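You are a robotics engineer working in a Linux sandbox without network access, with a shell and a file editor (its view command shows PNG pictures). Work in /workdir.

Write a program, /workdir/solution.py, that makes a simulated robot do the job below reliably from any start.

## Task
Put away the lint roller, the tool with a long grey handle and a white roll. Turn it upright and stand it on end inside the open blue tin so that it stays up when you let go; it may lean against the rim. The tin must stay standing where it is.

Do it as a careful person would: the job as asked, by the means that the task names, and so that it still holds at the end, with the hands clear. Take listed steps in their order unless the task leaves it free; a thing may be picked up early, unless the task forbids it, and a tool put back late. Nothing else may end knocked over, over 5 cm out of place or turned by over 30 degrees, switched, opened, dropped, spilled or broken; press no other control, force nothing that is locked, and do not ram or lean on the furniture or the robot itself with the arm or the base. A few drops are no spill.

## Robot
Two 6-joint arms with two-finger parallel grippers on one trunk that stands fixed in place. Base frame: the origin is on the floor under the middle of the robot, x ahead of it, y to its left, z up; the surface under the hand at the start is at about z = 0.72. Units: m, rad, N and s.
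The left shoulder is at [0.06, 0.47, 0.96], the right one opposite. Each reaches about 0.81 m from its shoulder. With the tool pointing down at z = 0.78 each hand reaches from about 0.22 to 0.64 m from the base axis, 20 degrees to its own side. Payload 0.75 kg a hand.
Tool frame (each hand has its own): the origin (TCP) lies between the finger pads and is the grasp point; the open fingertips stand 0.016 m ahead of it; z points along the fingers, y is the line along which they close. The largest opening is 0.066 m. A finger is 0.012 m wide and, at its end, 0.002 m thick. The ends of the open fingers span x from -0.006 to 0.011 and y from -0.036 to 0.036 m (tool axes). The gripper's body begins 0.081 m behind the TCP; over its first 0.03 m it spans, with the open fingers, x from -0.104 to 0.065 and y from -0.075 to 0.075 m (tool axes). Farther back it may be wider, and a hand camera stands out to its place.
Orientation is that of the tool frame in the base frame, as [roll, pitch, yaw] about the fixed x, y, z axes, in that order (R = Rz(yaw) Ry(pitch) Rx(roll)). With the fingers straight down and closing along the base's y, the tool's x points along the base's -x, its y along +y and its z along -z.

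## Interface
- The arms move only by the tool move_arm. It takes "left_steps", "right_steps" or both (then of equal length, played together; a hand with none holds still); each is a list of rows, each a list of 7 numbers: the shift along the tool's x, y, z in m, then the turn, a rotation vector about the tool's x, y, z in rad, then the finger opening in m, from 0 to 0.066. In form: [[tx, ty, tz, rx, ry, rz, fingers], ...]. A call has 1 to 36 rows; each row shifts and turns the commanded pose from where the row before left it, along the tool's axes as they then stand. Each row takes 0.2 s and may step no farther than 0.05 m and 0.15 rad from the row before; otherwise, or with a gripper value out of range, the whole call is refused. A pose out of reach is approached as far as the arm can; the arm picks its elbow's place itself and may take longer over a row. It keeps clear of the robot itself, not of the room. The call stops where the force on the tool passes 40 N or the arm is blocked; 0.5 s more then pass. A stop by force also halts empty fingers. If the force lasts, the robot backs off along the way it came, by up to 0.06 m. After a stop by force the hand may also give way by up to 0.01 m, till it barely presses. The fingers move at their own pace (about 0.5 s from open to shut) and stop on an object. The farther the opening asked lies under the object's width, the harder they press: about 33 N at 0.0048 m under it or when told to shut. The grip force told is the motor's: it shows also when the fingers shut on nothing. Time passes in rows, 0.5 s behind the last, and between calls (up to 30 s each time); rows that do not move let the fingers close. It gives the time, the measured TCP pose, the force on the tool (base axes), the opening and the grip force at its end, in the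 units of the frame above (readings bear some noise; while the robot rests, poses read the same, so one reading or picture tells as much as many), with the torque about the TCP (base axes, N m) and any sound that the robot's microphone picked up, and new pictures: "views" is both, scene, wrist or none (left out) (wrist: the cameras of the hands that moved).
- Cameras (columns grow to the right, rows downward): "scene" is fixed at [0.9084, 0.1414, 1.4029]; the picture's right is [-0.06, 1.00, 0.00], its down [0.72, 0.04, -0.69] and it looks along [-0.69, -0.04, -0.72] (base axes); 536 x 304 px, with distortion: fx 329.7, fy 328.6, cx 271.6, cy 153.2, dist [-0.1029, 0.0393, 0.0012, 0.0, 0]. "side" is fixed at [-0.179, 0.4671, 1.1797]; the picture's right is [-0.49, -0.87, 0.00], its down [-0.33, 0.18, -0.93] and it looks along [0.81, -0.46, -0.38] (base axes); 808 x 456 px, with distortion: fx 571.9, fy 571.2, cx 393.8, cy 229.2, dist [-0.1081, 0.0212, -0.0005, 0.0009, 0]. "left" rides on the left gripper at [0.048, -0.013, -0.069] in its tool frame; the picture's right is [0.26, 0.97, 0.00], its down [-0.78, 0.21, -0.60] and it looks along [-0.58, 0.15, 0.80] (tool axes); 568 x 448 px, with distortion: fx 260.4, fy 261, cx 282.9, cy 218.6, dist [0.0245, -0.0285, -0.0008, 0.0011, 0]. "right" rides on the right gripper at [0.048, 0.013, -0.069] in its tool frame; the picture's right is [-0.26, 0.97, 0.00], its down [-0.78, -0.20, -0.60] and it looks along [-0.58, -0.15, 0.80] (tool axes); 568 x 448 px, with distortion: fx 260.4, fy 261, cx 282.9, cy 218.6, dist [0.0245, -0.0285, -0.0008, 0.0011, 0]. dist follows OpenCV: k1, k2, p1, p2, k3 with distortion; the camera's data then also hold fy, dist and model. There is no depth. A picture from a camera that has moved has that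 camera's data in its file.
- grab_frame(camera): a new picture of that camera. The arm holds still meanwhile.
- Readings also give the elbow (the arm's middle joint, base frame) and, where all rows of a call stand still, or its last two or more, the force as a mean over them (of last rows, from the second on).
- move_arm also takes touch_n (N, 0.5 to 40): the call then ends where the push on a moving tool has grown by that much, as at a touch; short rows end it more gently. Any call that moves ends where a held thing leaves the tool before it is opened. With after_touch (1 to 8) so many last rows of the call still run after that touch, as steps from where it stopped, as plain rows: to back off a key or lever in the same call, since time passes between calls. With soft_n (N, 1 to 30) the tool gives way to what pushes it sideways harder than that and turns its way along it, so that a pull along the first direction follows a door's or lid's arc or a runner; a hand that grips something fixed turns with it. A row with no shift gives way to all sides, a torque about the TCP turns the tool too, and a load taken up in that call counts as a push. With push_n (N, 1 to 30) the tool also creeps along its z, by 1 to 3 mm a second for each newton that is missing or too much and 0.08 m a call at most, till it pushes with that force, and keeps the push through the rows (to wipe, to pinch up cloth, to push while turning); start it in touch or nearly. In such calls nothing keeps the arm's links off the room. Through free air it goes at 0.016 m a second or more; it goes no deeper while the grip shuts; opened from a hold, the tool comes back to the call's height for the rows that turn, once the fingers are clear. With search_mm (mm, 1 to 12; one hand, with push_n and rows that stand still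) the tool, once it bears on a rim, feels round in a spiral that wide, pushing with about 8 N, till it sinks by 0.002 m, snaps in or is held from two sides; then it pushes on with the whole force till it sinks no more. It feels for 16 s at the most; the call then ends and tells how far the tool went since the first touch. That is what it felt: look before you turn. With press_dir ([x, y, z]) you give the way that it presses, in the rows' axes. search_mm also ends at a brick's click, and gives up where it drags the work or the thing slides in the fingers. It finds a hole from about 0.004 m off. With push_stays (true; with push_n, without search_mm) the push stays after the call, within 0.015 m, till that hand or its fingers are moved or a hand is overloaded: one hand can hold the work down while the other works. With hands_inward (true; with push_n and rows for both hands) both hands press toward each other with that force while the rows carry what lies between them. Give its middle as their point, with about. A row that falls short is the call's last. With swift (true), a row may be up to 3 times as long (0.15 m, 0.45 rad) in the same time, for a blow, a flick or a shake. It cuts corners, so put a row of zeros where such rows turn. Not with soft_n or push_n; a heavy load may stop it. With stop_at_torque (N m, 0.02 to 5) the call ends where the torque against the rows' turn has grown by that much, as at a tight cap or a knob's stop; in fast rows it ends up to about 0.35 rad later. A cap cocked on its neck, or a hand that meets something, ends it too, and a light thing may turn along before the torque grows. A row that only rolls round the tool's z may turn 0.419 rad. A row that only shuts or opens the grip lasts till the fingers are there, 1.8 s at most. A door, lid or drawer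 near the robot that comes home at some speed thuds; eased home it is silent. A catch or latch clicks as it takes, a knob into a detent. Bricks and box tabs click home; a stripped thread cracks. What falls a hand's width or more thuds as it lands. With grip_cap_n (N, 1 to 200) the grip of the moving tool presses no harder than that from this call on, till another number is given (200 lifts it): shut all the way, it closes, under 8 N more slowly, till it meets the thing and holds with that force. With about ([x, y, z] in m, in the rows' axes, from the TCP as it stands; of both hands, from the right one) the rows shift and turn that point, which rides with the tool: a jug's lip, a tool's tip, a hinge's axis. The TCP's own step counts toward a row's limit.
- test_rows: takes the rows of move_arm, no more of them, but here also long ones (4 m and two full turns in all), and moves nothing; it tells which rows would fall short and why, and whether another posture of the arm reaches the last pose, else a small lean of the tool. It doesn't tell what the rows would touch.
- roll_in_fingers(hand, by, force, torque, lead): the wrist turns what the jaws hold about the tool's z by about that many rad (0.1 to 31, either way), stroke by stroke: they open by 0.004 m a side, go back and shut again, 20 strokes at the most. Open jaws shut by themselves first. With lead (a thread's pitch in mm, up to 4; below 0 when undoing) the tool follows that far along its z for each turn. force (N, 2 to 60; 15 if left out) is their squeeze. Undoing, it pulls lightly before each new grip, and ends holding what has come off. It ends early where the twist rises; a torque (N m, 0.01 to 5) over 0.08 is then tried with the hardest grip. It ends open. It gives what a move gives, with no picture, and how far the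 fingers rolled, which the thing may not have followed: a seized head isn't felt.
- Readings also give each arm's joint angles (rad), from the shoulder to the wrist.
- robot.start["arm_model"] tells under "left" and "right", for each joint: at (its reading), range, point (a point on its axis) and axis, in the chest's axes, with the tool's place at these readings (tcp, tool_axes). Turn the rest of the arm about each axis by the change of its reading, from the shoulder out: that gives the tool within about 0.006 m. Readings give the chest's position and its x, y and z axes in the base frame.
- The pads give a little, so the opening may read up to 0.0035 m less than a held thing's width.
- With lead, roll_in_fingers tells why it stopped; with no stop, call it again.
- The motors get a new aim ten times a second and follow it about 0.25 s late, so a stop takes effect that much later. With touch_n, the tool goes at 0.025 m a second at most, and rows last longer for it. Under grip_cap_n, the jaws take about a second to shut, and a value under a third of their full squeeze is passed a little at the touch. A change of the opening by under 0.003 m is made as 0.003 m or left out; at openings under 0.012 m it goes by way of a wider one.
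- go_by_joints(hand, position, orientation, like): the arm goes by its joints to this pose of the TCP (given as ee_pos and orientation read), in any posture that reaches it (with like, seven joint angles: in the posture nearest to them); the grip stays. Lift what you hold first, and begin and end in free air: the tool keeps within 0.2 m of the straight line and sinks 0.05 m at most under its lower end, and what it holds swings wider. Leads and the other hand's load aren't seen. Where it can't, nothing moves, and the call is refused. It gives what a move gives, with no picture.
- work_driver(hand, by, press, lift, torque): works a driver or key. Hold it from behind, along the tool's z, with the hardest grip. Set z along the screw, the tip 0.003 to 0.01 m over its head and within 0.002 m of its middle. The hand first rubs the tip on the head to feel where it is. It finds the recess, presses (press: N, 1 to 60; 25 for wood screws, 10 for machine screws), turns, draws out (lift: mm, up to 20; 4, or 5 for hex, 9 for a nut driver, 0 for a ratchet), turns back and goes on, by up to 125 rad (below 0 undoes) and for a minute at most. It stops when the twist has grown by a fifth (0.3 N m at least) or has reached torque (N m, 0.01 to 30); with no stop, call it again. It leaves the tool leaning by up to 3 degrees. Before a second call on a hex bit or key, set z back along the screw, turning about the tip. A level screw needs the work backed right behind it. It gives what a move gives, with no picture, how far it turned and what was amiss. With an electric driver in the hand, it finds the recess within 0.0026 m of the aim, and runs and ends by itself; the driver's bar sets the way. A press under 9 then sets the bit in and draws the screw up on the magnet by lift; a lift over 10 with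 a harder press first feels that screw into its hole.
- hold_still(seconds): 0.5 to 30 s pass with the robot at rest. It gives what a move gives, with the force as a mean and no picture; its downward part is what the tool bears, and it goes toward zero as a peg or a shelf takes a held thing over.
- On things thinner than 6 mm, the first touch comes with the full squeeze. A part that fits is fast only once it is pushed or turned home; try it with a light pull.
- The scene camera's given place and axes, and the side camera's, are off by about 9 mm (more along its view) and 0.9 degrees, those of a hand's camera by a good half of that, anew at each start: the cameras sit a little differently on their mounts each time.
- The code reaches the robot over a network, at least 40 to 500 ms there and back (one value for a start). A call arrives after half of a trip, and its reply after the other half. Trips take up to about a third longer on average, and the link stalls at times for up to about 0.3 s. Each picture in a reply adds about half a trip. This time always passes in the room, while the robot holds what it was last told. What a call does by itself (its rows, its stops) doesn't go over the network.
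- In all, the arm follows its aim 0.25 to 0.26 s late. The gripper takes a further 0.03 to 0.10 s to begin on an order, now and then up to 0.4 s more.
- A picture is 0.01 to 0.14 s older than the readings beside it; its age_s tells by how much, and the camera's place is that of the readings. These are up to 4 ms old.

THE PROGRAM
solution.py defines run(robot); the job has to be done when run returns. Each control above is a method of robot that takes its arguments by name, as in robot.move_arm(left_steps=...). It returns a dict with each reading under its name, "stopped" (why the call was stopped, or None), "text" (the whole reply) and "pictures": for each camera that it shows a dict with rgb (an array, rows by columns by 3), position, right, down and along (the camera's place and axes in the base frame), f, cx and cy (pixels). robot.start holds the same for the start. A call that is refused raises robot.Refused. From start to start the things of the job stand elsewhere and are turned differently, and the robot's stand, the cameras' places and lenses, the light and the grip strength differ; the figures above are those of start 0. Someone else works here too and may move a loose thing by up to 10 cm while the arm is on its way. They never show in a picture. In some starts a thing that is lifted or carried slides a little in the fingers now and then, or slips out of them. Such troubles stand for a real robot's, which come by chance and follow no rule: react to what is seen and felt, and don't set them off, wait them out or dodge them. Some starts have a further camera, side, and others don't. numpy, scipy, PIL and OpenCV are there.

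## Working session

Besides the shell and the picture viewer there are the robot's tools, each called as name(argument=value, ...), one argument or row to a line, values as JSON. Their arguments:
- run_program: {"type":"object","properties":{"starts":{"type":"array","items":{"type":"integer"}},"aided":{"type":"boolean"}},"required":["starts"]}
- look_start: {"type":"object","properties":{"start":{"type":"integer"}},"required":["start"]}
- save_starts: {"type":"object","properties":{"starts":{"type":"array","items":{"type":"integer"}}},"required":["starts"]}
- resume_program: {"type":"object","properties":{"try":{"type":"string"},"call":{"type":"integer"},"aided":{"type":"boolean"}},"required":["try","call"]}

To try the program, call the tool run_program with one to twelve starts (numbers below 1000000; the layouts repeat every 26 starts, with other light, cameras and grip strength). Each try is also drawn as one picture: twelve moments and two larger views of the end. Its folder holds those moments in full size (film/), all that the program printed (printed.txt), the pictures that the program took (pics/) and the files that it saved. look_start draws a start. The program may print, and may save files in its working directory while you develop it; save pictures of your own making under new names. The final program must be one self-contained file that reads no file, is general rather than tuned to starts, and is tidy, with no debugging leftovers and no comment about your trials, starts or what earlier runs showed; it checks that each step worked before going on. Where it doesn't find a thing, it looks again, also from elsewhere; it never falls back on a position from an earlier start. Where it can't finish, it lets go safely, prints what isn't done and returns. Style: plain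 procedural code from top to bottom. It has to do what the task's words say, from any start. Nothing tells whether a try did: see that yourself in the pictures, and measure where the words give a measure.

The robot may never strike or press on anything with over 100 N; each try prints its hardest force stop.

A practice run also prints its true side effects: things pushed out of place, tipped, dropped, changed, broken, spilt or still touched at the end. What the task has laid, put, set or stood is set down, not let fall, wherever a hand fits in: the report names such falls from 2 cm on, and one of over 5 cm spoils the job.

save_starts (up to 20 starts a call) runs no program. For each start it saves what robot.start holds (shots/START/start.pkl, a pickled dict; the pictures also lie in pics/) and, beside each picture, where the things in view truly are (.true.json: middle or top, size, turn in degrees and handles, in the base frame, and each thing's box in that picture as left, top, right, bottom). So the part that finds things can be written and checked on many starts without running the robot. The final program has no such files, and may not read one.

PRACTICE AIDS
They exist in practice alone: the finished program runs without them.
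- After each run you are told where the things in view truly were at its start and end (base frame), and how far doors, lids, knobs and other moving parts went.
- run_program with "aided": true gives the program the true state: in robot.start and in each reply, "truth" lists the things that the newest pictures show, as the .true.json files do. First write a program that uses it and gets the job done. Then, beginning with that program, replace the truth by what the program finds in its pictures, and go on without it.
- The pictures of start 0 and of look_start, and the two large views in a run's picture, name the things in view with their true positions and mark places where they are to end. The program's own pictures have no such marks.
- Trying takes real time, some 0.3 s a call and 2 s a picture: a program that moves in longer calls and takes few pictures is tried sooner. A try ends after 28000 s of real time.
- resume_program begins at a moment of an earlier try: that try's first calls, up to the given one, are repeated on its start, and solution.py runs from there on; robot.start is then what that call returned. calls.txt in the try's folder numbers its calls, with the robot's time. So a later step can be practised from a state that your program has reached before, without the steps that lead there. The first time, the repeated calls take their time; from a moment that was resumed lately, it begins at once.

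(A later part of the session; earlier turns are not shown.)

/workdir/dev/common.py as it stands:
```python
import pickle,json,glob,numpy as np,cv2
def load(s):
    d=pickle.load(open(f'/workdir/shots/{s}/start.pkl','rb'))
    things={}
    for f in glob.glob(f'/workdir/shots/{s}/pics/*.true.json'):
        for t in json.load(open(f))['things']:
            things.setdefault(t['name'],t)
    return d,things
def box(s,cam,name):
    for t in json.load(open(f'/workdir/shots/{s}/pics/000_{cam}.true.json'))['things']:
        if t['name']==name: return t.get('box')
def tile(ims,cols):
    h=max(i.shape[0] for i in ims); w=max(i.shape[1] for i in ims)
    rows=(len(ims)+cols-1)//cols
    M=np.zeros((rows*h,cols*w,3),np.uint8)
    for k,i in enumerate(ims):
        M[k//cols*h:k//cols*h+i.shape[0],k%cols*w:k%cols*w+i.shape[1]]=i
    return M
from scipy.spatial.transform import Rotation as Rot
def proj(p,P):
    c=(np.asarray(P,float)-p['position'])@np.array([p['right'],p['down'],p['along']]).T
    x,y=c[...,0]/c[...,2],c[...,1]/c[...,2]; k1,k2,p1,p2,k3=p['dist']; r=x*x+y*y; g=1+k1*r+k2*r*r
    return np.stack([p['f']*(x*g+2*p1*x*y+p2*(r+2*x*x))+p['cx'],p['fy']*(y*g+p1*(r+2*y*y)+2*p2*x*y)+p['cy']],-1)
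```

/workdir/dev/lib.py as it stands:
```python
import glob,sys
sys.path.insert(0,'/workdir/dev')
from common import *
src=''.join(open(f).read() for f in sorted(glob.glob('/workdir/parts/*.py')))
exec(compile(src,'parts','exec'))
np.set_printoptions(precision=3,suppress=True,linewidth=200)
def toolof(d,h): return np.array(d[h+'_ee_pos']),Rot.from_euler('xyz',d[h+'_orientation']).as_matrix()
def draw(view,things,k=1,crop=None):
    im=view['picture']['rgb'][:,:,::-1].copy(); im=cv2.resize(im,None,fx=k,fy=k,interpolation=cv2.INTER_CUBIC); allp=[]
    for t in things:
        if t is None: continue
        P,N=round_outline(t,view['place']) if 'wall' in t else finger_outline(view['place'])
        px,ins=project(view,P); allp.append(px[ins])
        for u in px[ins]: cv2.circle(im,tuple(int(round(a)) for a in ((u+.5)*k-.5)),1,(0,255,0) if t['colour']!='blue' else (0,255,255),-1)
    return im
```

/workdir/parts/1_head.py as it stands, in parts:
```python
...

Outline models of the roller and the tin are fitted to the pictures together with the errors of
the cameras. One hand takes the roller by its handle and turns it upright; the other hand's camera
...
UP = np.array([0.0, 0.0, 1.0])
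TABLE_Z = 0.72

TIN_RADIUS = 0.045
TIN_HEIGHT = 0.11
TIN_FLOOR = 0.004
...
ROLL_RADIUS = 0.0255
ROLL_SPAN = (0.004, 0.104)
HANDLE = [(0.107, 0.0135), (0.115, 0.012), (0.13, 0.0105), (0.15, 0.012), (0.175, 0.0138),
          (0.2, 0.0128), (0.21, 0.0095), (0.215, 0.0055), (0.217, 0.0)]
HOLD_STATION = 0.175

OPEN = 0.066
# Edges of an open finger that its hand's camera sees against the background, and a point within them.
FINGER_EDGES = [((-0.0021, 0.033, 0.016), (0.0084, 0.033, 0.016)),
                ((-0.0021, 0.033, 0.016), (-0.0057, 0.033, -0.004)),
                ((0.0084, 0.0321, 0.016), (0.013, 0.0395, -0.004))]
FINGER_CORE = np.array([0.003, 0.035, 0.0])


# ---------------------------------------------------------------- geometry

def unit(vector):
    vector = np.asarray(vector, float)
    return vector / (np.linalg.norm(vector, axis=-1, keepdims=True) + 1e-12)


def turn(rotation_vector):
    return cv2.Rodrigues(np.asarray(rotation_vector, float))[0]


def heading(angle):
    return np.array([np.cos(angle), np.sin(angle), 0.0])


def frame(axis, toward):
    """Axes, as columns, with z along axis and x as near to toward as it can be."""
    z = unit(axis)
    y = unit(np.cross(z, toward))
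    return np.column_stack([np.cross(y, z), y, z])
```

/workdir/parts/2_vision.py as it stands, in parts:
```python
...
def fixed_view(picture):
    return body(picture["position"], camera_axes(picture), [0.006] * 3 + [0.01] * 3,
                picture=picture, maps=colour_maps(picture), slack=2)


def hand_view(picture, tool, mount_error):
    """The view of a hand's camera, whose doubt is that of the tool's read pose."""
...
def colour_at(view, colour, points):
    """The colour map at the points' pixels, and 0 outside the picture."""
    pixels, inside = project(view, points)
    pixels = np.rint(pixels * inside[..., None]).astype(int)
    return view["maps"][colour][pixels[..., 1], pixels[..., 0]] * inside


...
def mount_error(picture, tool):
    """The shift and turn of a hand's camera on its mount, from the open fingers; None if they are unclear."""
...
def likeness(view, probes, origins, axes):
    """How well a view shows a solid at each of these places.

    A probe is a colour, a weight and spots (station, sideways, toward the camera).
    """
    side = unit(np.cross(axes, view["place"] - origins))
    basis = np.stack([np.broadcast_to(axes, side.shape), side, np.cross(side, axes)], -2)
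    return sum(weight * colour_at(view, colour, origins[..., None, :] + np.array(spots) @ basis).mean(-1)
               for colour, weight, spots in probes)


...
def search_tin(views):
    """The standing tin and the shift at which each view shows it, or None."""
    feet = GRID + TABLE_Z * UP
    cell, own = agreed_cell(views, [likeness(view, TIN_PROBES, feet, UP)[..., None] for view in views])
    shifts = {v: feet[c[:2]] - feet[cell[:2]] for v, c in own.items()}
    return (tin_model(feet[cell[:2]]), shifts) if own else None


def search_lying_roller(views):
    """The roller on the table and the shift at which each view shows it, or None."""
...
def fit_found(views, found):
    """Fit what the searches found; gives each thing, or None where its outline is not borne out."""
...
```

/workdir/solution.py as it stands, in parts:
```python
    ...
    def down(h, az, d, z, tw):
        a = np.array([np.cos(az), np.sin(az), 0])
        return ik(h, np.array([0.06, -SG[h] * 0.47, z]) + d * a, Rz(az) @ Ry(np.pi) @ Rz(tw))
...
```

```bash
cd /workdir/dev; python3 - <<'E'
p='/workdir/parts/1_head.py'
s=open(p).read()
i=s.index('FINGER_EDGES'); j=s.index('FINGER_CORE')
s=s[:i]+'''FINGER_EDGES = [((-0.0019, 0.033, 0.016), (0.0078, 0.033, 0.016)),
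                ((-0.0019, 0.033, 0.016), (-0.009, 0.0349, -0.004)),
                ((0.0078, 0.0353, 0.016), (0.0119, 0.0439, -0.004))]
'''+s[j:]
i=s.index('HANDLE = '); j=s.index('HOLD_STATION')
s=s[:i]+'''HANDLE = [(0.107, 0.0145), (0.12, 0.0115), (0.132, 0.0104), (0.145, 0.011), (0.168, 0.0135), (0.19, 0.0135),
          (0.205, 0.0125), (0.214, 0.0105), (0.219, 0.007), (0.222, 0.0)]
'''+s[j:]
s=s.replace('TIN_RADIUS = 0.045','TIN_RADIUS = 0.044')
open(p,'w').write(s)
E
python3 cal_prof.py
```

```text
roll ['scene n=1558 0.44mm 0.19px', 'side n=872 0.38mm 0.27px', 'wrist n=872 0.67mm 0.48px']
handle ['scene n=2146 0.19mm 0.08px', 'side n=1135 0.08mm 0.06px', 'wrist n=1166 0.69mm 0.54px']
e0 ['scene n=561 -0.16mm -0.07px', 'side n=257 0.02mm 0.02px', 'wrist n=311 0.26mm 0.19px']
e1 ['scene n=394 -0.48mm -0.20px', 'side n=147 -0.09mm -0.07px', 'wrist n=229 0.23mm 0.16px']
tin ['scene n=1490 -1.03mm -0.45px', 'side n=1635 -0.08mm -0.05px', 'wrist n=644 -0.75mm -0.57px']
t0 ['scene n=115 -0.10mm -0.04px', 'side n=491 0.11mm 0.09px', 'wrist n=33 0.14mm 0.09px']
t1 ['scene n=248 -0.13mm -0.05px', 'side n=638 0.10mm 0.08px', 'wrist n=204 -0.07mm -0.07px']
[(0.1092, (14.0), (0.35)), (0.1135, (13.0), (0.29)), (0.1178, (12.0), (0.25)), (0.122, (11.3), (0.19)), (0.126, (10.9), (0.0)), (0.13, (10.6), (0.14)), (0.1342, (10.5), (0.27)), (0.1385, (10.7), (0.25)), (0.1428, (10.9), (0.29)), (0.1473, (11.2), (0.46)), (0.1519, (11.7), (0.47)), (0.1565, (12.2), (0.53)), (0.1611, (12.7), (0.5)), (0.1657, (13.2), (0.59)), (0.1702, (13.5), (0.52)), (0.1746, (13.5), (0.38)), (0.179, (13.5), (0.42)), (0.1834, (13.5), (0.65)), (0.1878, (13.5), (0.44)), (0.1919, (13.4), (0.53)), (0.1956, (13.1), (0.36)), (0.1994, (12.9), (0.33)), (0.2031, (12.6), (0.32)), (0.2072, (12.0), (0.67)), (0.2117, (11.0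), (0.91)), (0.2152, (9.6), (1.19)), (0.2177, (7.9), (1.75)), (0.2198, (5.2), (3.51)), (0.2213, (1.7), (3.41))]
```

```bash
cd /workdir; sed -i 's/(0.205, 0.0125), (0.214, 0.0105), (0.219, 0.007), (0.222, 0.0)\]/(0.205, 0.0125), (0.215, 0.0106), (0.221, 0.0068), (0.224, 0.0)]/' parts/1_head.py
python3 - <<'E'
p='/workdir/parts/1_head.py'
s=open(p).read()
s=s.replace('''FINGER_CORE = np.array([0.003, 0.035, 0.0])
''','''FINGER_CORE = np.array([0.003, 0.035, 0.0])
# The hand, without its fingertips, as balls (x, y, z, radius) in the tool's frame.
HAND_BALLS = np.array([(0.0, y, -0.022, 0.013) for y in (-0.042, 0.042)]
                      + [(x, y, -0.058, 0.015) for x in (-0.017, 0.017) for y in (-0.046, 0.046)]
                      + [(x, y, -0.097, 0.019) for x in (-0.016, 0.016) for y in (-0.065, -0.022, 0.022, 0.065)]
                      + [(0.049, 0, -0.075, 0.02), (-0.08, 0, -0.118, 0.032), (0, 0, -0.145, 0.035), (0, 0, -0.2, 0.04)])

SIDE = {"left": 1, "right": -1}
SHOULDER = {hand: np.array([0.06, 0.47 * side, 0.96]) for hand, side in SIDE.items()}
UPPER_ARM = np.array([0.0595, 0.0, 0.3])
FOREARM = 0.3
HAND_LENGTH = 0.2
JOINTS_LOW = np.array([-3.0, -1.75, 0.3, -3.0, -1.78, -3.03])
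JOINTS_HIGH = np.array([3.0, 1.19, 2.9, 3.0, 2.15, 3.03])
# Beyond this distance from shoulder to wrist the joints' friction reads as a force that stops the arm.
LONGEST_STRETCH = 0.578
# By how much a joint's command has to lead it, against friction and weight, to turn it up or down.
LEAD_UP = np.array([0.004, 0.003, 0.006, 0.004, 0.006, 0.004])
LEAD_DOWN = np.array([-0.004, -0.038, -0.016, -0.004, -0.006, -0.004])

HOVER = 0.065
ENTRY_HEIGHT = TIN_HEIGHT + 0.025
''')
open(p,'w').write(s)
E
cat > parts/3_plan.py <<'E'
# ---------------------------------------------------------------- kinematics

def arm_pose(hand, joints):
    """The TCP, the tool's axes and the elbow at these six joint angles."""
    upper = turn([0, 0, joints[0]]) @ turn([0, joints[1], 0])
    lower = upper @ turn([0, joints[2], 0])
    axes = lower @ turn([0, 0, joints[3]]) @ turn([0, joints[4], 0]) @ turn([0, 0, joints[5]])
    elbow = SHOULDER[hand] + upper @ UPPER_ARM
    return elbow + FOREARM * lower[:, 2] + HAND_LENGTH * axes[:, 2], axes, elbow


def wrist_from_shoulder(hand, tcp, axes):
    return tcp - HAND_LENGTH * axes[:, 2] - SHOULDER[hand]


def joints_for(hand, tcp, axes):
    """Joint angles for a pose; one that is too far out is drawn in, level, toward the shoulder."""
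    x, y, z = wrist_from_shoulder(hand, tcp, axes)
    out = min(np.hypot(x, y), np.sqrt(max((LONGEST_STRETCH + 0.008) ** 2 - z * z, 0)))
    upper, crook = np.linalg.norm(UPPER_ARM), np.arctan2(UPPER_ARM[0], UPPER_ARM[2])
    bend = np.arccos(np.clip((out * out + z * z - upper ** 2 - FOREARM ** 2) / (2 * upper * FOREARM), -1, 1))
    swing = np.arctan2(y, x)
    lift = np.arctan2(out, z) - np.arctan2(FOREARM * np.sin(bend), upper + FOREARM * np.cos(bend)) - crook
    rest = (turn([0, 0, swing]) @ turn([0, lift + bend + crook, 0])).T @ axes
    roll = np.arctan(rest[1, 2] * rest[0, 2] / (rest[0, 2] ** 2 + 1e-4))
    rest = turn([0, 0, -roll]) @ rest
    pitch = np.arctan2(rest[0, 2], rest[2, 2])
    return np.array([swing, lift, bend + crook, roll, pitch, np.arctan2(rest[1, 0], rest[1, 1])])


def raised(hand, pose, height):
    """Joint angles for the pose, so much higher and with the arm well short of full stretch."""
    tcp, axes = pose[0] + height * UP, pose[1]
    x, y, z = wrist_from_shoulder(hand, tcp, axes)
    spare = np.hypot(x, y) - np.sqrt(max(0.56 ** 2 - z * z, 0))
    return joints_for(hand, tcp - max(spare, 0) * unit([x, y, 0]), axes)


def tool_for(grip, end, axis, toward):
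    """The tool's pose that puts a held roller at end and axis, with the fingers pointing toward.

    A grip is the roller's end and axis in the tool's frame.
    """
    axes = frame(axis, toward) @ frame(grip[1], UP).T
    return end - axes @ grip[0], axes


def standing_pose(hand, grip, foot, height, lean):
    """The tool's pose with the roll's end so high over the tin's foot, the handle leaning to the shoulder."""
    outward = unit((foot - SHOULDER[hand]) * [1, 1, 0])
    axis = UP * np.cos(lean) - outward * np.sin(lean)
    end = foot + height * UP + outward * np.tan(lean) * np.clip((TIN_HEIGHT - height) / 2, 0, None)
    for _ in range(3):
        tcp, axes = tool_for(grip, end, axis, outward)
        outward = unit((tcp - SHOULDER[hand]) * [1, 1, 0])
    return tcp, axes


def lying_pose(grip, end, axis, sideways):
    """The tool's pose on a lying roller, and the way in which it comes down to it."""
    toward = turn(axis * sideways) @ -UP
    return tool_for(grip, end, axis, toward), toward


# ---------------------------------------------------------------- obstacles

LEVELS = TABLE_Z + np.arange(0.01, 0.4, 0.01)
TALLEST_THING = 0.2


def room_map(views, roller, tin):
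    """Distances to whatever stands on the table: columns through which no camera sees bare wood."""
    cells = GRID[:, :, None] + LEVELS[LEVELS < TABLE_Z + TALLEST_THING, None] * UP
    through = np.zeros(cells.shape[:3], bool)
    for view in views:
        view["maps"]["bare"] = ndimage.minimum_filter(view["maps"]["wood"], 3)
        through |= colour_at(view, "bare", cells) > 0.5
    solid = np.zeros(GRID.shape[:2] + LEVELS.shape, bool)
    solid[..., :cells.shape[2]] = ~np.logical_or.accumulate(through, 2)
    solid = ndimage.binary_opening(solid, np.ones((2, 2, 1), bool))
    solid[~solid[..., 4]] = False
    end, axis = roller["place"], roller["axes"][:, 2]
    along = np.clip((GRID - end) @ axis, 0, HANDLE[-1][0])
    solid[np.linalg.norm((GRID - end - along[..., None] * axis)[..., :2], axis=-1) < 0.035] = False
    solid[np.linalg.norm((GRID - tin["place"])[..., :2], axis=-1) < 0.075] = False
    solid[0, 0, 0] = True
    return dict(distance=ndimage.distance_transform_edt(~solid) * 0.01 - 0.005, foot=tin["place"])


def clearance(room, balls, tin_counts=True):
    """The least gap between these balls and the table, the tin or anything else on the table."""
    cells = (balls[:, :3] - GRID[0, 0] - LEVELS[0] * UP) / 0.01
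    gaps = np.minimum(ndimage.map_coordinates(room["distance"], cells.T, order=1, cval=1.0),
                      balls[:, 2] - TABLE_Z + 0.015)
    if tin_counts:
        x, y, z = (balls[:, :3] - room["foot"]).T
        gaps = np.minimum(gaps, np.hypot(np.maximum(np.hypot(x, y) - TIN_RADIUS, 0), np.maximum(z - TIN_HEIGHT, 0)))
    return (gaps - balls[:, 3]).min()


def arm_balls(hand, joints):
    tcp, axes, elbow = arm_pose(hand, joints)
    forearm = np.linspace(tcp - HAND_LENGTH * axes[:, 2], elbow, 5)[1:]
    return np.vstack([np.c_[tcp + HAND_BALLS[:, :3] @ axes.T, HAND_BALLS[:, 3]], np.c_[forearm, [0.035] * 4]])


def roller_balls(end, axis):
    stations = np.array([0.015, 0.05, 0.09, 0.14, 0.18, 0.21])
    return np.c_[end + stations[:, None] * axis, np.where(stations < ROLL_SPAN[1], ROLL_RADIUS + 0.003, 0.014)]


def path_clearance(room, hand, start, stop, grip=None):
    """The least gap that the arm, and the roller if it is held, keep on the way between two postures."""
    gaps = []
    for joints in np.linspace(start, stop, 14):
        tcp, axes, _ = arm_pose(hand, joints)
        gaps.append(clearance(room, arm_balls(hand, joints)))
        if grip is not None:
            gaps.append(clearance(room, roller_balls(tcp + axes @ grip[0], axes @ grip[1])))
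    return min(gaps)


# ---------------------------------------------------------------- planning

def crowding(gap):
    return (max(0.035 - gap, 0) / 0.015) ** 2


def pose_cost(room, hand, pose):
    """How awkward a pose is: infinite out of reach, more when stretched or close to things."""
    stretch = np.linalg.norm(wrist_from_shoulder(hand, *pose))
    if stretch > LONGEST_STRETCH:
        return np.inf
    joints = joints_for(hand, *pose)
    if (joints < JOINTS_LOW).any() or (joints > JOINTS_HIGH).any():
        return np.inf
    return (max(stretch - 0.52, 0) / 0.04) ** 2 + crowding(clearance(room, arm_balls(hand, joints)))


def standing_cost(room, hand, grip):
    """The cost of standing the roller in the tin with this grip, and the best lean for it."""
    return min((max(pose_cost(room, hand, standing_pose(hand, grip, room["foot"], height, lean))
                    for height in (TIN_FLOOR, ENTRY_HEIGHT)) + (lean / 0.06) ** 2, lean)
               for lean in np.radians([0, 3, 6, 9]))


def planned_grip(station, slant, sideways, flip, opening):
    """The grip at a station, the fingers slanting toward the roll and as deep as the table lets them."""
    axis = np.array([-flip * np.cos(slant), 0, -np.sin(slant)])
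    room_below = ROLL_RADIUS - 0.005 - 0.008 * abs(np.sin(slant)) - (opening / 2 + 0.003) * abs(np.sin(sideways))
    depth = min(room_below / (np.cos(slant) * np.cos(sideways)) - 0.016, 0.004)
    return np.array([0.003, 0, -depth]) - station * axis, axis


def grasp_options(room, hand, end, axis, shapes):
    """The reachable grasps on a lying roller, for shapes (station, slant, flip)."""
    options = []
    for (station, slant, flip), sideways in itertools.product(shapes, np.radians([0, -10, 10, -20, 20, -30, 30])):
        on_roll = station < ROLL_SPAN[1]
        if on_roll and abs(sideways) > 0.2:
            continue
        opening = OPEN if on_roll or abs(sideways) < 0.2 else 0.052
        grip = planned_grip(station, slant, sideways, flip, opening)
        (tcp, axes), toward = lying_pose(grip, end, axis, sideways)
        cost = pose_cost(room, hand, (tcp, axes))
        if cost == np.inf:
            continue
        for joints in (joints_for(hand, tcp - HOVER * toward, axes), raised(hand, (tcp, axes), 0.13)):
            cost += 0.5 * crowding(clearance(room, arm_balls(hand, joints)))
        cost += (sideways / 0.3) ** 2 + (max(abs(slant) - 0.3, 0) / 0.3) ** 2 + 1.5 * on_roll
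        options.append(dict(cost=cost, hand=hand, shape=(station, slant, flip), grip=grip, sideways=sideways,
                            opening=opening, width=2 * ROLL_RADIUS if on_roll else 0.025, lay=None))
    return options


def cheapest(options):
    return min(options, key=lambda option: option["cost"], default=dict(cost=np.inf))


STANDING_SHAPES = list(itertools.product((HOLD_STATION, 0.16, 0.19), np.radians([-12, 0, 8, 16, 28]), (1,)))
SHIFTING_SHAPES = list(itertools.product((HOLD_STATION, 0.14, 0.06), np.radians([-40, -25, 0, 25, 40]), (1, -1)))


def direct_plan(room, end, axis, standing):
    """The best grasp after which the same hand can stand the roller in the tin."""
    options = []
    for hand in SIDE:
        shapes = [shape for shape in STANDING_SHAPES if standing[hand, shape] < np.inf]
        for option in grasp_options(room, hand, end, axis, shapes):
            station, slant, _ = option["shape"]
            option["cost"] += standing[hand, option["shape"]] + ((station - HOLD_STATION) / 0.025) ** 2
            options.append(option)
    return cheapest(options)


def laying_places(room, roller):
    """Free places for the roller, its roll on the stretch of table between where it lies and the tin."""
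    middle, foot = roller["place"] + 0.06 * roller["axes"][:, 2], room["foot"]
    for x in np.linspace(min(middle[0], foot[0]), max(middle[0], foot[0]), 3) - 0.02 * (middle[0] > 0.55):
        for y, yaw in itertools.product(np.linspace(middle[1], foot[1], 5), np.radians([135, 180, 225])):
            axis = heading(yaw)
            end = np.array([x, y, TABLE_Z + ROLL_RADIUS]) - 0.06 * axis
            if clearance(room, roller_balls(end + 0.02 * UP, axis)) > 0.025:
                yield end, axis


def laying_option(room, hand, grip, end, axis):
    """The cost of laying the held roller there, and the best sideways tilt of the hand for it."""
    return min((pose_cost(room, hand, lying_pose(grip, end, axis, sideways)[0]) + (sideways / 0.3) ** 2, sideways)
               for sideways in np.radians([0, -12, 12]))


def make_plan(room, roller):
    """A grasp for the lying roller; with "lay" set where it first has to be laid somewhere better."""
    end, axis = roller["place"], roller["axes"][:, 2]
    standing = {(hand, shape): standing_cost(room, hand, planned_grip(*shape[:2], 0, 1, OPEN))[0]
                for hand in SIDE for shape in STANDING_SHAPES}
    options = [direct_plan(room, end, axis, standing)]
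    detour = 7
    if options[0]["cost"] > detour:
        grasps = [option for hand in SIDE for option in grasp_options(room, hand, end, axis, SHIFTING_SHAPES)]
        grasps = sorted(grasps, key=lambda option: option["cost"])[:25]
        for place in laying_places(room, roller):
            onward = direct_plan(room, *place, standing)["cost"]
            for grasp in grasps if onward < np.inf else []:
                cost = grasp["cost"] + laying_option(room, grasp["hand"], grasp["grip"], *place)[0]
                options.append(dict(grasp, cost=detour + 0.5 * (cost + onward), lay=place))
    return cheapest(options)


E
cat > dev/t_plan.py <<'E'
from lib import *
import time
ims=[]
for s in range(int(sys.argv[1]),int(sys.argv[2])):
    d,t=load(s)
    views=[fixed_view(d['pictures'][c]) for c in ('scene','side') if (c!='side' or len(sys.argv)<4)]
    for h in ('left','right'):
        m=mount_error(d['pictures'][h],toolof(d,h))
        views.append(hand_view(d['pictures'][h],toolof(d,h),np.zeros(6) if m is None else m))
    tin,rol=fit_found(views,[search_tin(views),search_lying_roller(views)])
    t0=time.time(); room=room_map(views,rol,tin); t1=time.time(); p=make_plan(room,rol)
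    if p['cost']<np.inf:
        pose,_=lying_pose(p['grip'],rol['place'],rol['axes'][:,2],p['sideways']); q=joints_for(p['hand'],*pose)
        print(s,p['hand'],'cost %.1f'%p['cost'],'st %.3f sl %.0f fl %d side %.0f'%(p['shape'][0],np.degrees(p['shape'][1]),p['shape'][2],np.degrees(p['sideways'])),'stretch %.3f clear %.3f'%(np.linalg.norm(wrist_from_shoulder(p['hand'],*pose)),clearance(room,arm_balls(p['hand'],q))),'stand',np.round(standing_cost(room,p['hand'],p['grip']),2),'lay',p['lay'],'%.1f %.1fs'%(t1-t0,time.time()-t1))
    else: print(s,'NO PLAN')
    H=(room['distance']<0).sum(2); im=cv2.applyColorMap((H*12).astype(np.uint8),cv2.COLORMAP_JET); im=cv2.resize(im,None,fx=3,fy=3,interpolation=0)
    px=lambda P:(int((P[1]+0.55)*300+1),int((P[0]-0.2)*300+1))
    for n,th in t.items():
        if 'size' in th and 'centre' in th:
            a=np.radians(th['yaw']); u=heading(a)*th['size'][0]/2; w=heading(a+np.pi/2)*th['size'][1]/2; c=np.array(th['centre'])
            cv2.polylines(im,[np.array([px(c+u+w),px(c+u-w),px(c-u-w),px(c-u+w)])],True,(255,255,255),1)
    cv2.putText(im,str(s),(5,20),0,0.6,(255,255,255),2); ims.append(im)
cv2.imwrite('z.png',tile(ims,4))
E
cd dev; python3 t_plan.py 0 26
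```

```text
0 left cost 1.2 st 0.175 sl 8 fl 1 side -10 stretch 0.549 clear 0.040 stand [0.04 0.  ] lay None 0.1 0.3s
1 left cost 0.6 st 0.175 sl 8 fl 1 side 10 stretch 0.366 clear 0.043 stand [0.04 0.  ] lay None 0.1 0.4s
2 left cost 1.6 st 0.175 sl 16 fl 1 side -20 stretch 0.341 clear 0.028 stand [0. 0.] lay None 0.1 0.4s
3 left cost 1.4 st 0.175 sl 16 fl 1 side 20 stretch 0.514 clear 0.035 stand [0. 0.] lay None 0.1 0.3s
4 left cost 1.0 st 0.175 sl 8 fl 1 side 10 stretch 0.544 clear 0.044 stand [0.04 0.  ] lay None 0.1 0.3s
5 left cost 0.3 st 0.175 sl 16 fl 1 side 10 stretch 0.388 clear 0.043 stand [0. 0.] lay None 0.1 0.4s
6 left cost 2.9 st 0.190 sl 0 fl 1 side -10 stretch 0.575 clear 0.043 stand [0.11 0.  ] lay None 0.1 0.3s
7 left cost 5.7 st 0.190 sl -12 fl 1 side 10 stretch 0.578 clear 0.045 stand [2.32 0.  ] lay None 0.1 0.3s
8 left cost 7.7 st 0.140 sl 0 fl -1 side -20 stretch 0.531 clear 0.039 stand [inf  0.] lay (array([0.431, 0.12 , 0.745]), array([-0.707,  0.707,  0.   ])) 0.1 5.0s
9 left cost 0.9 st 0.175 sl 8 fl 1 side 0 stretch 0.550 clear 0.045 stand [0.32 0.  ] lay None 0.1 0.4s
10 right cost 4.4 st 0.190 sl 28 fl 1 side 20 stretch 0.575 clear 0.027 stand [0. 0.] lay None 0.1 0.3s
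11 left cost 0.1 st 0.175 sl 16 fl 1 side 0 stretch 0.420 clear 0.045 stand [0.12 0.  ] lay None 0.1 0.4s
12 left cost 8.4 st 0.175 sl -25 fl 1 side -10 stretch 0.533 clear 0.041 stand [inf  0.] lay (array([0.579, 0.178, 0.745]), array([-0.707, -0.707,  0.   ])) 0.1 2.4s
13 left cost 0.0 st 0.175 sl 16 fl 1 side 0 stretch 0.482 clear 0.045 stand [0.03 0.  ] lay None 0.1 0.3s
14 left cost 0.0 st 0.175 sl 16 fl 1 side 0 stretch 0.443 clear 0.033 stand [0. 0.] lay None 0.1 0.4s
15 left cost 0.0 st 0.175 sl 16 fl 1 side 0 stretch 0.434 clear 0.045 stand [0. 0.] lay None 0.1 0.4s
16 left cost 1.4 st 0.175 sl 28 fl 1 side 10 stretch 0.437 clear 0.030 stand [0.94 0.  ] lay None 0.1 0.4s
17 left cost 7.6 st 0.140 sl -25 fl -1 side 10 stretch 0.494 clear 0.023 stand [inf  0.] lay (array([0.477, 0.4  , 0.745]), array([-0.707, -0.707,  0.   ])) 0.1 5.7s
18 left cost 0.2 st 0.175 sl 16 fl 1 side 0 stretch 0.436 clear 0.029 stand [0. 0.] lay None 0.1 0.4s
19 left cost 0.1 st 0.175 sl 16 fl 1 side 0 stretch 0.445 clear 0.030 stand [0. 0.] lay None 0.1 0.4s
20 left cost 0.0 st 0.175 sl 16 fl 1 side 0 stretch 0.367 clear 0.045 stand [0. 0.] lay None 0.1 0.4s
21 left cost 2.3 st 0.175 sl 8 fl 1 side 0 stretch 0.479 clear 0.043 stand [2.27 0.05] lay None 0.1 0.4s
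22 left cost 4.5 st 0.175 sl 0 fl 1 side -20 stretch 0.568 clear 0.038 stand [1.02 0.  ] lay None 0.1 0.3s
23 left cost 0.0 st 0.175 sl 16 fl 1 side 0 stretch 0.479 clear 0.045 stand [0. 0.] lay None 0.1 0.4s
24 left cost 0.0 st 0.175 sl 16 fl 1 side 0 stretch 0.447 clear 0.045 stand [0. 0.] lay None 0.1 0.4s
25 left cost 9.8 st 0.175 sl -12 fl 1 side 10 stretch 0.493 clear 0.027 stand [9.17 0.  ] lay None 0.1 4.0s
```

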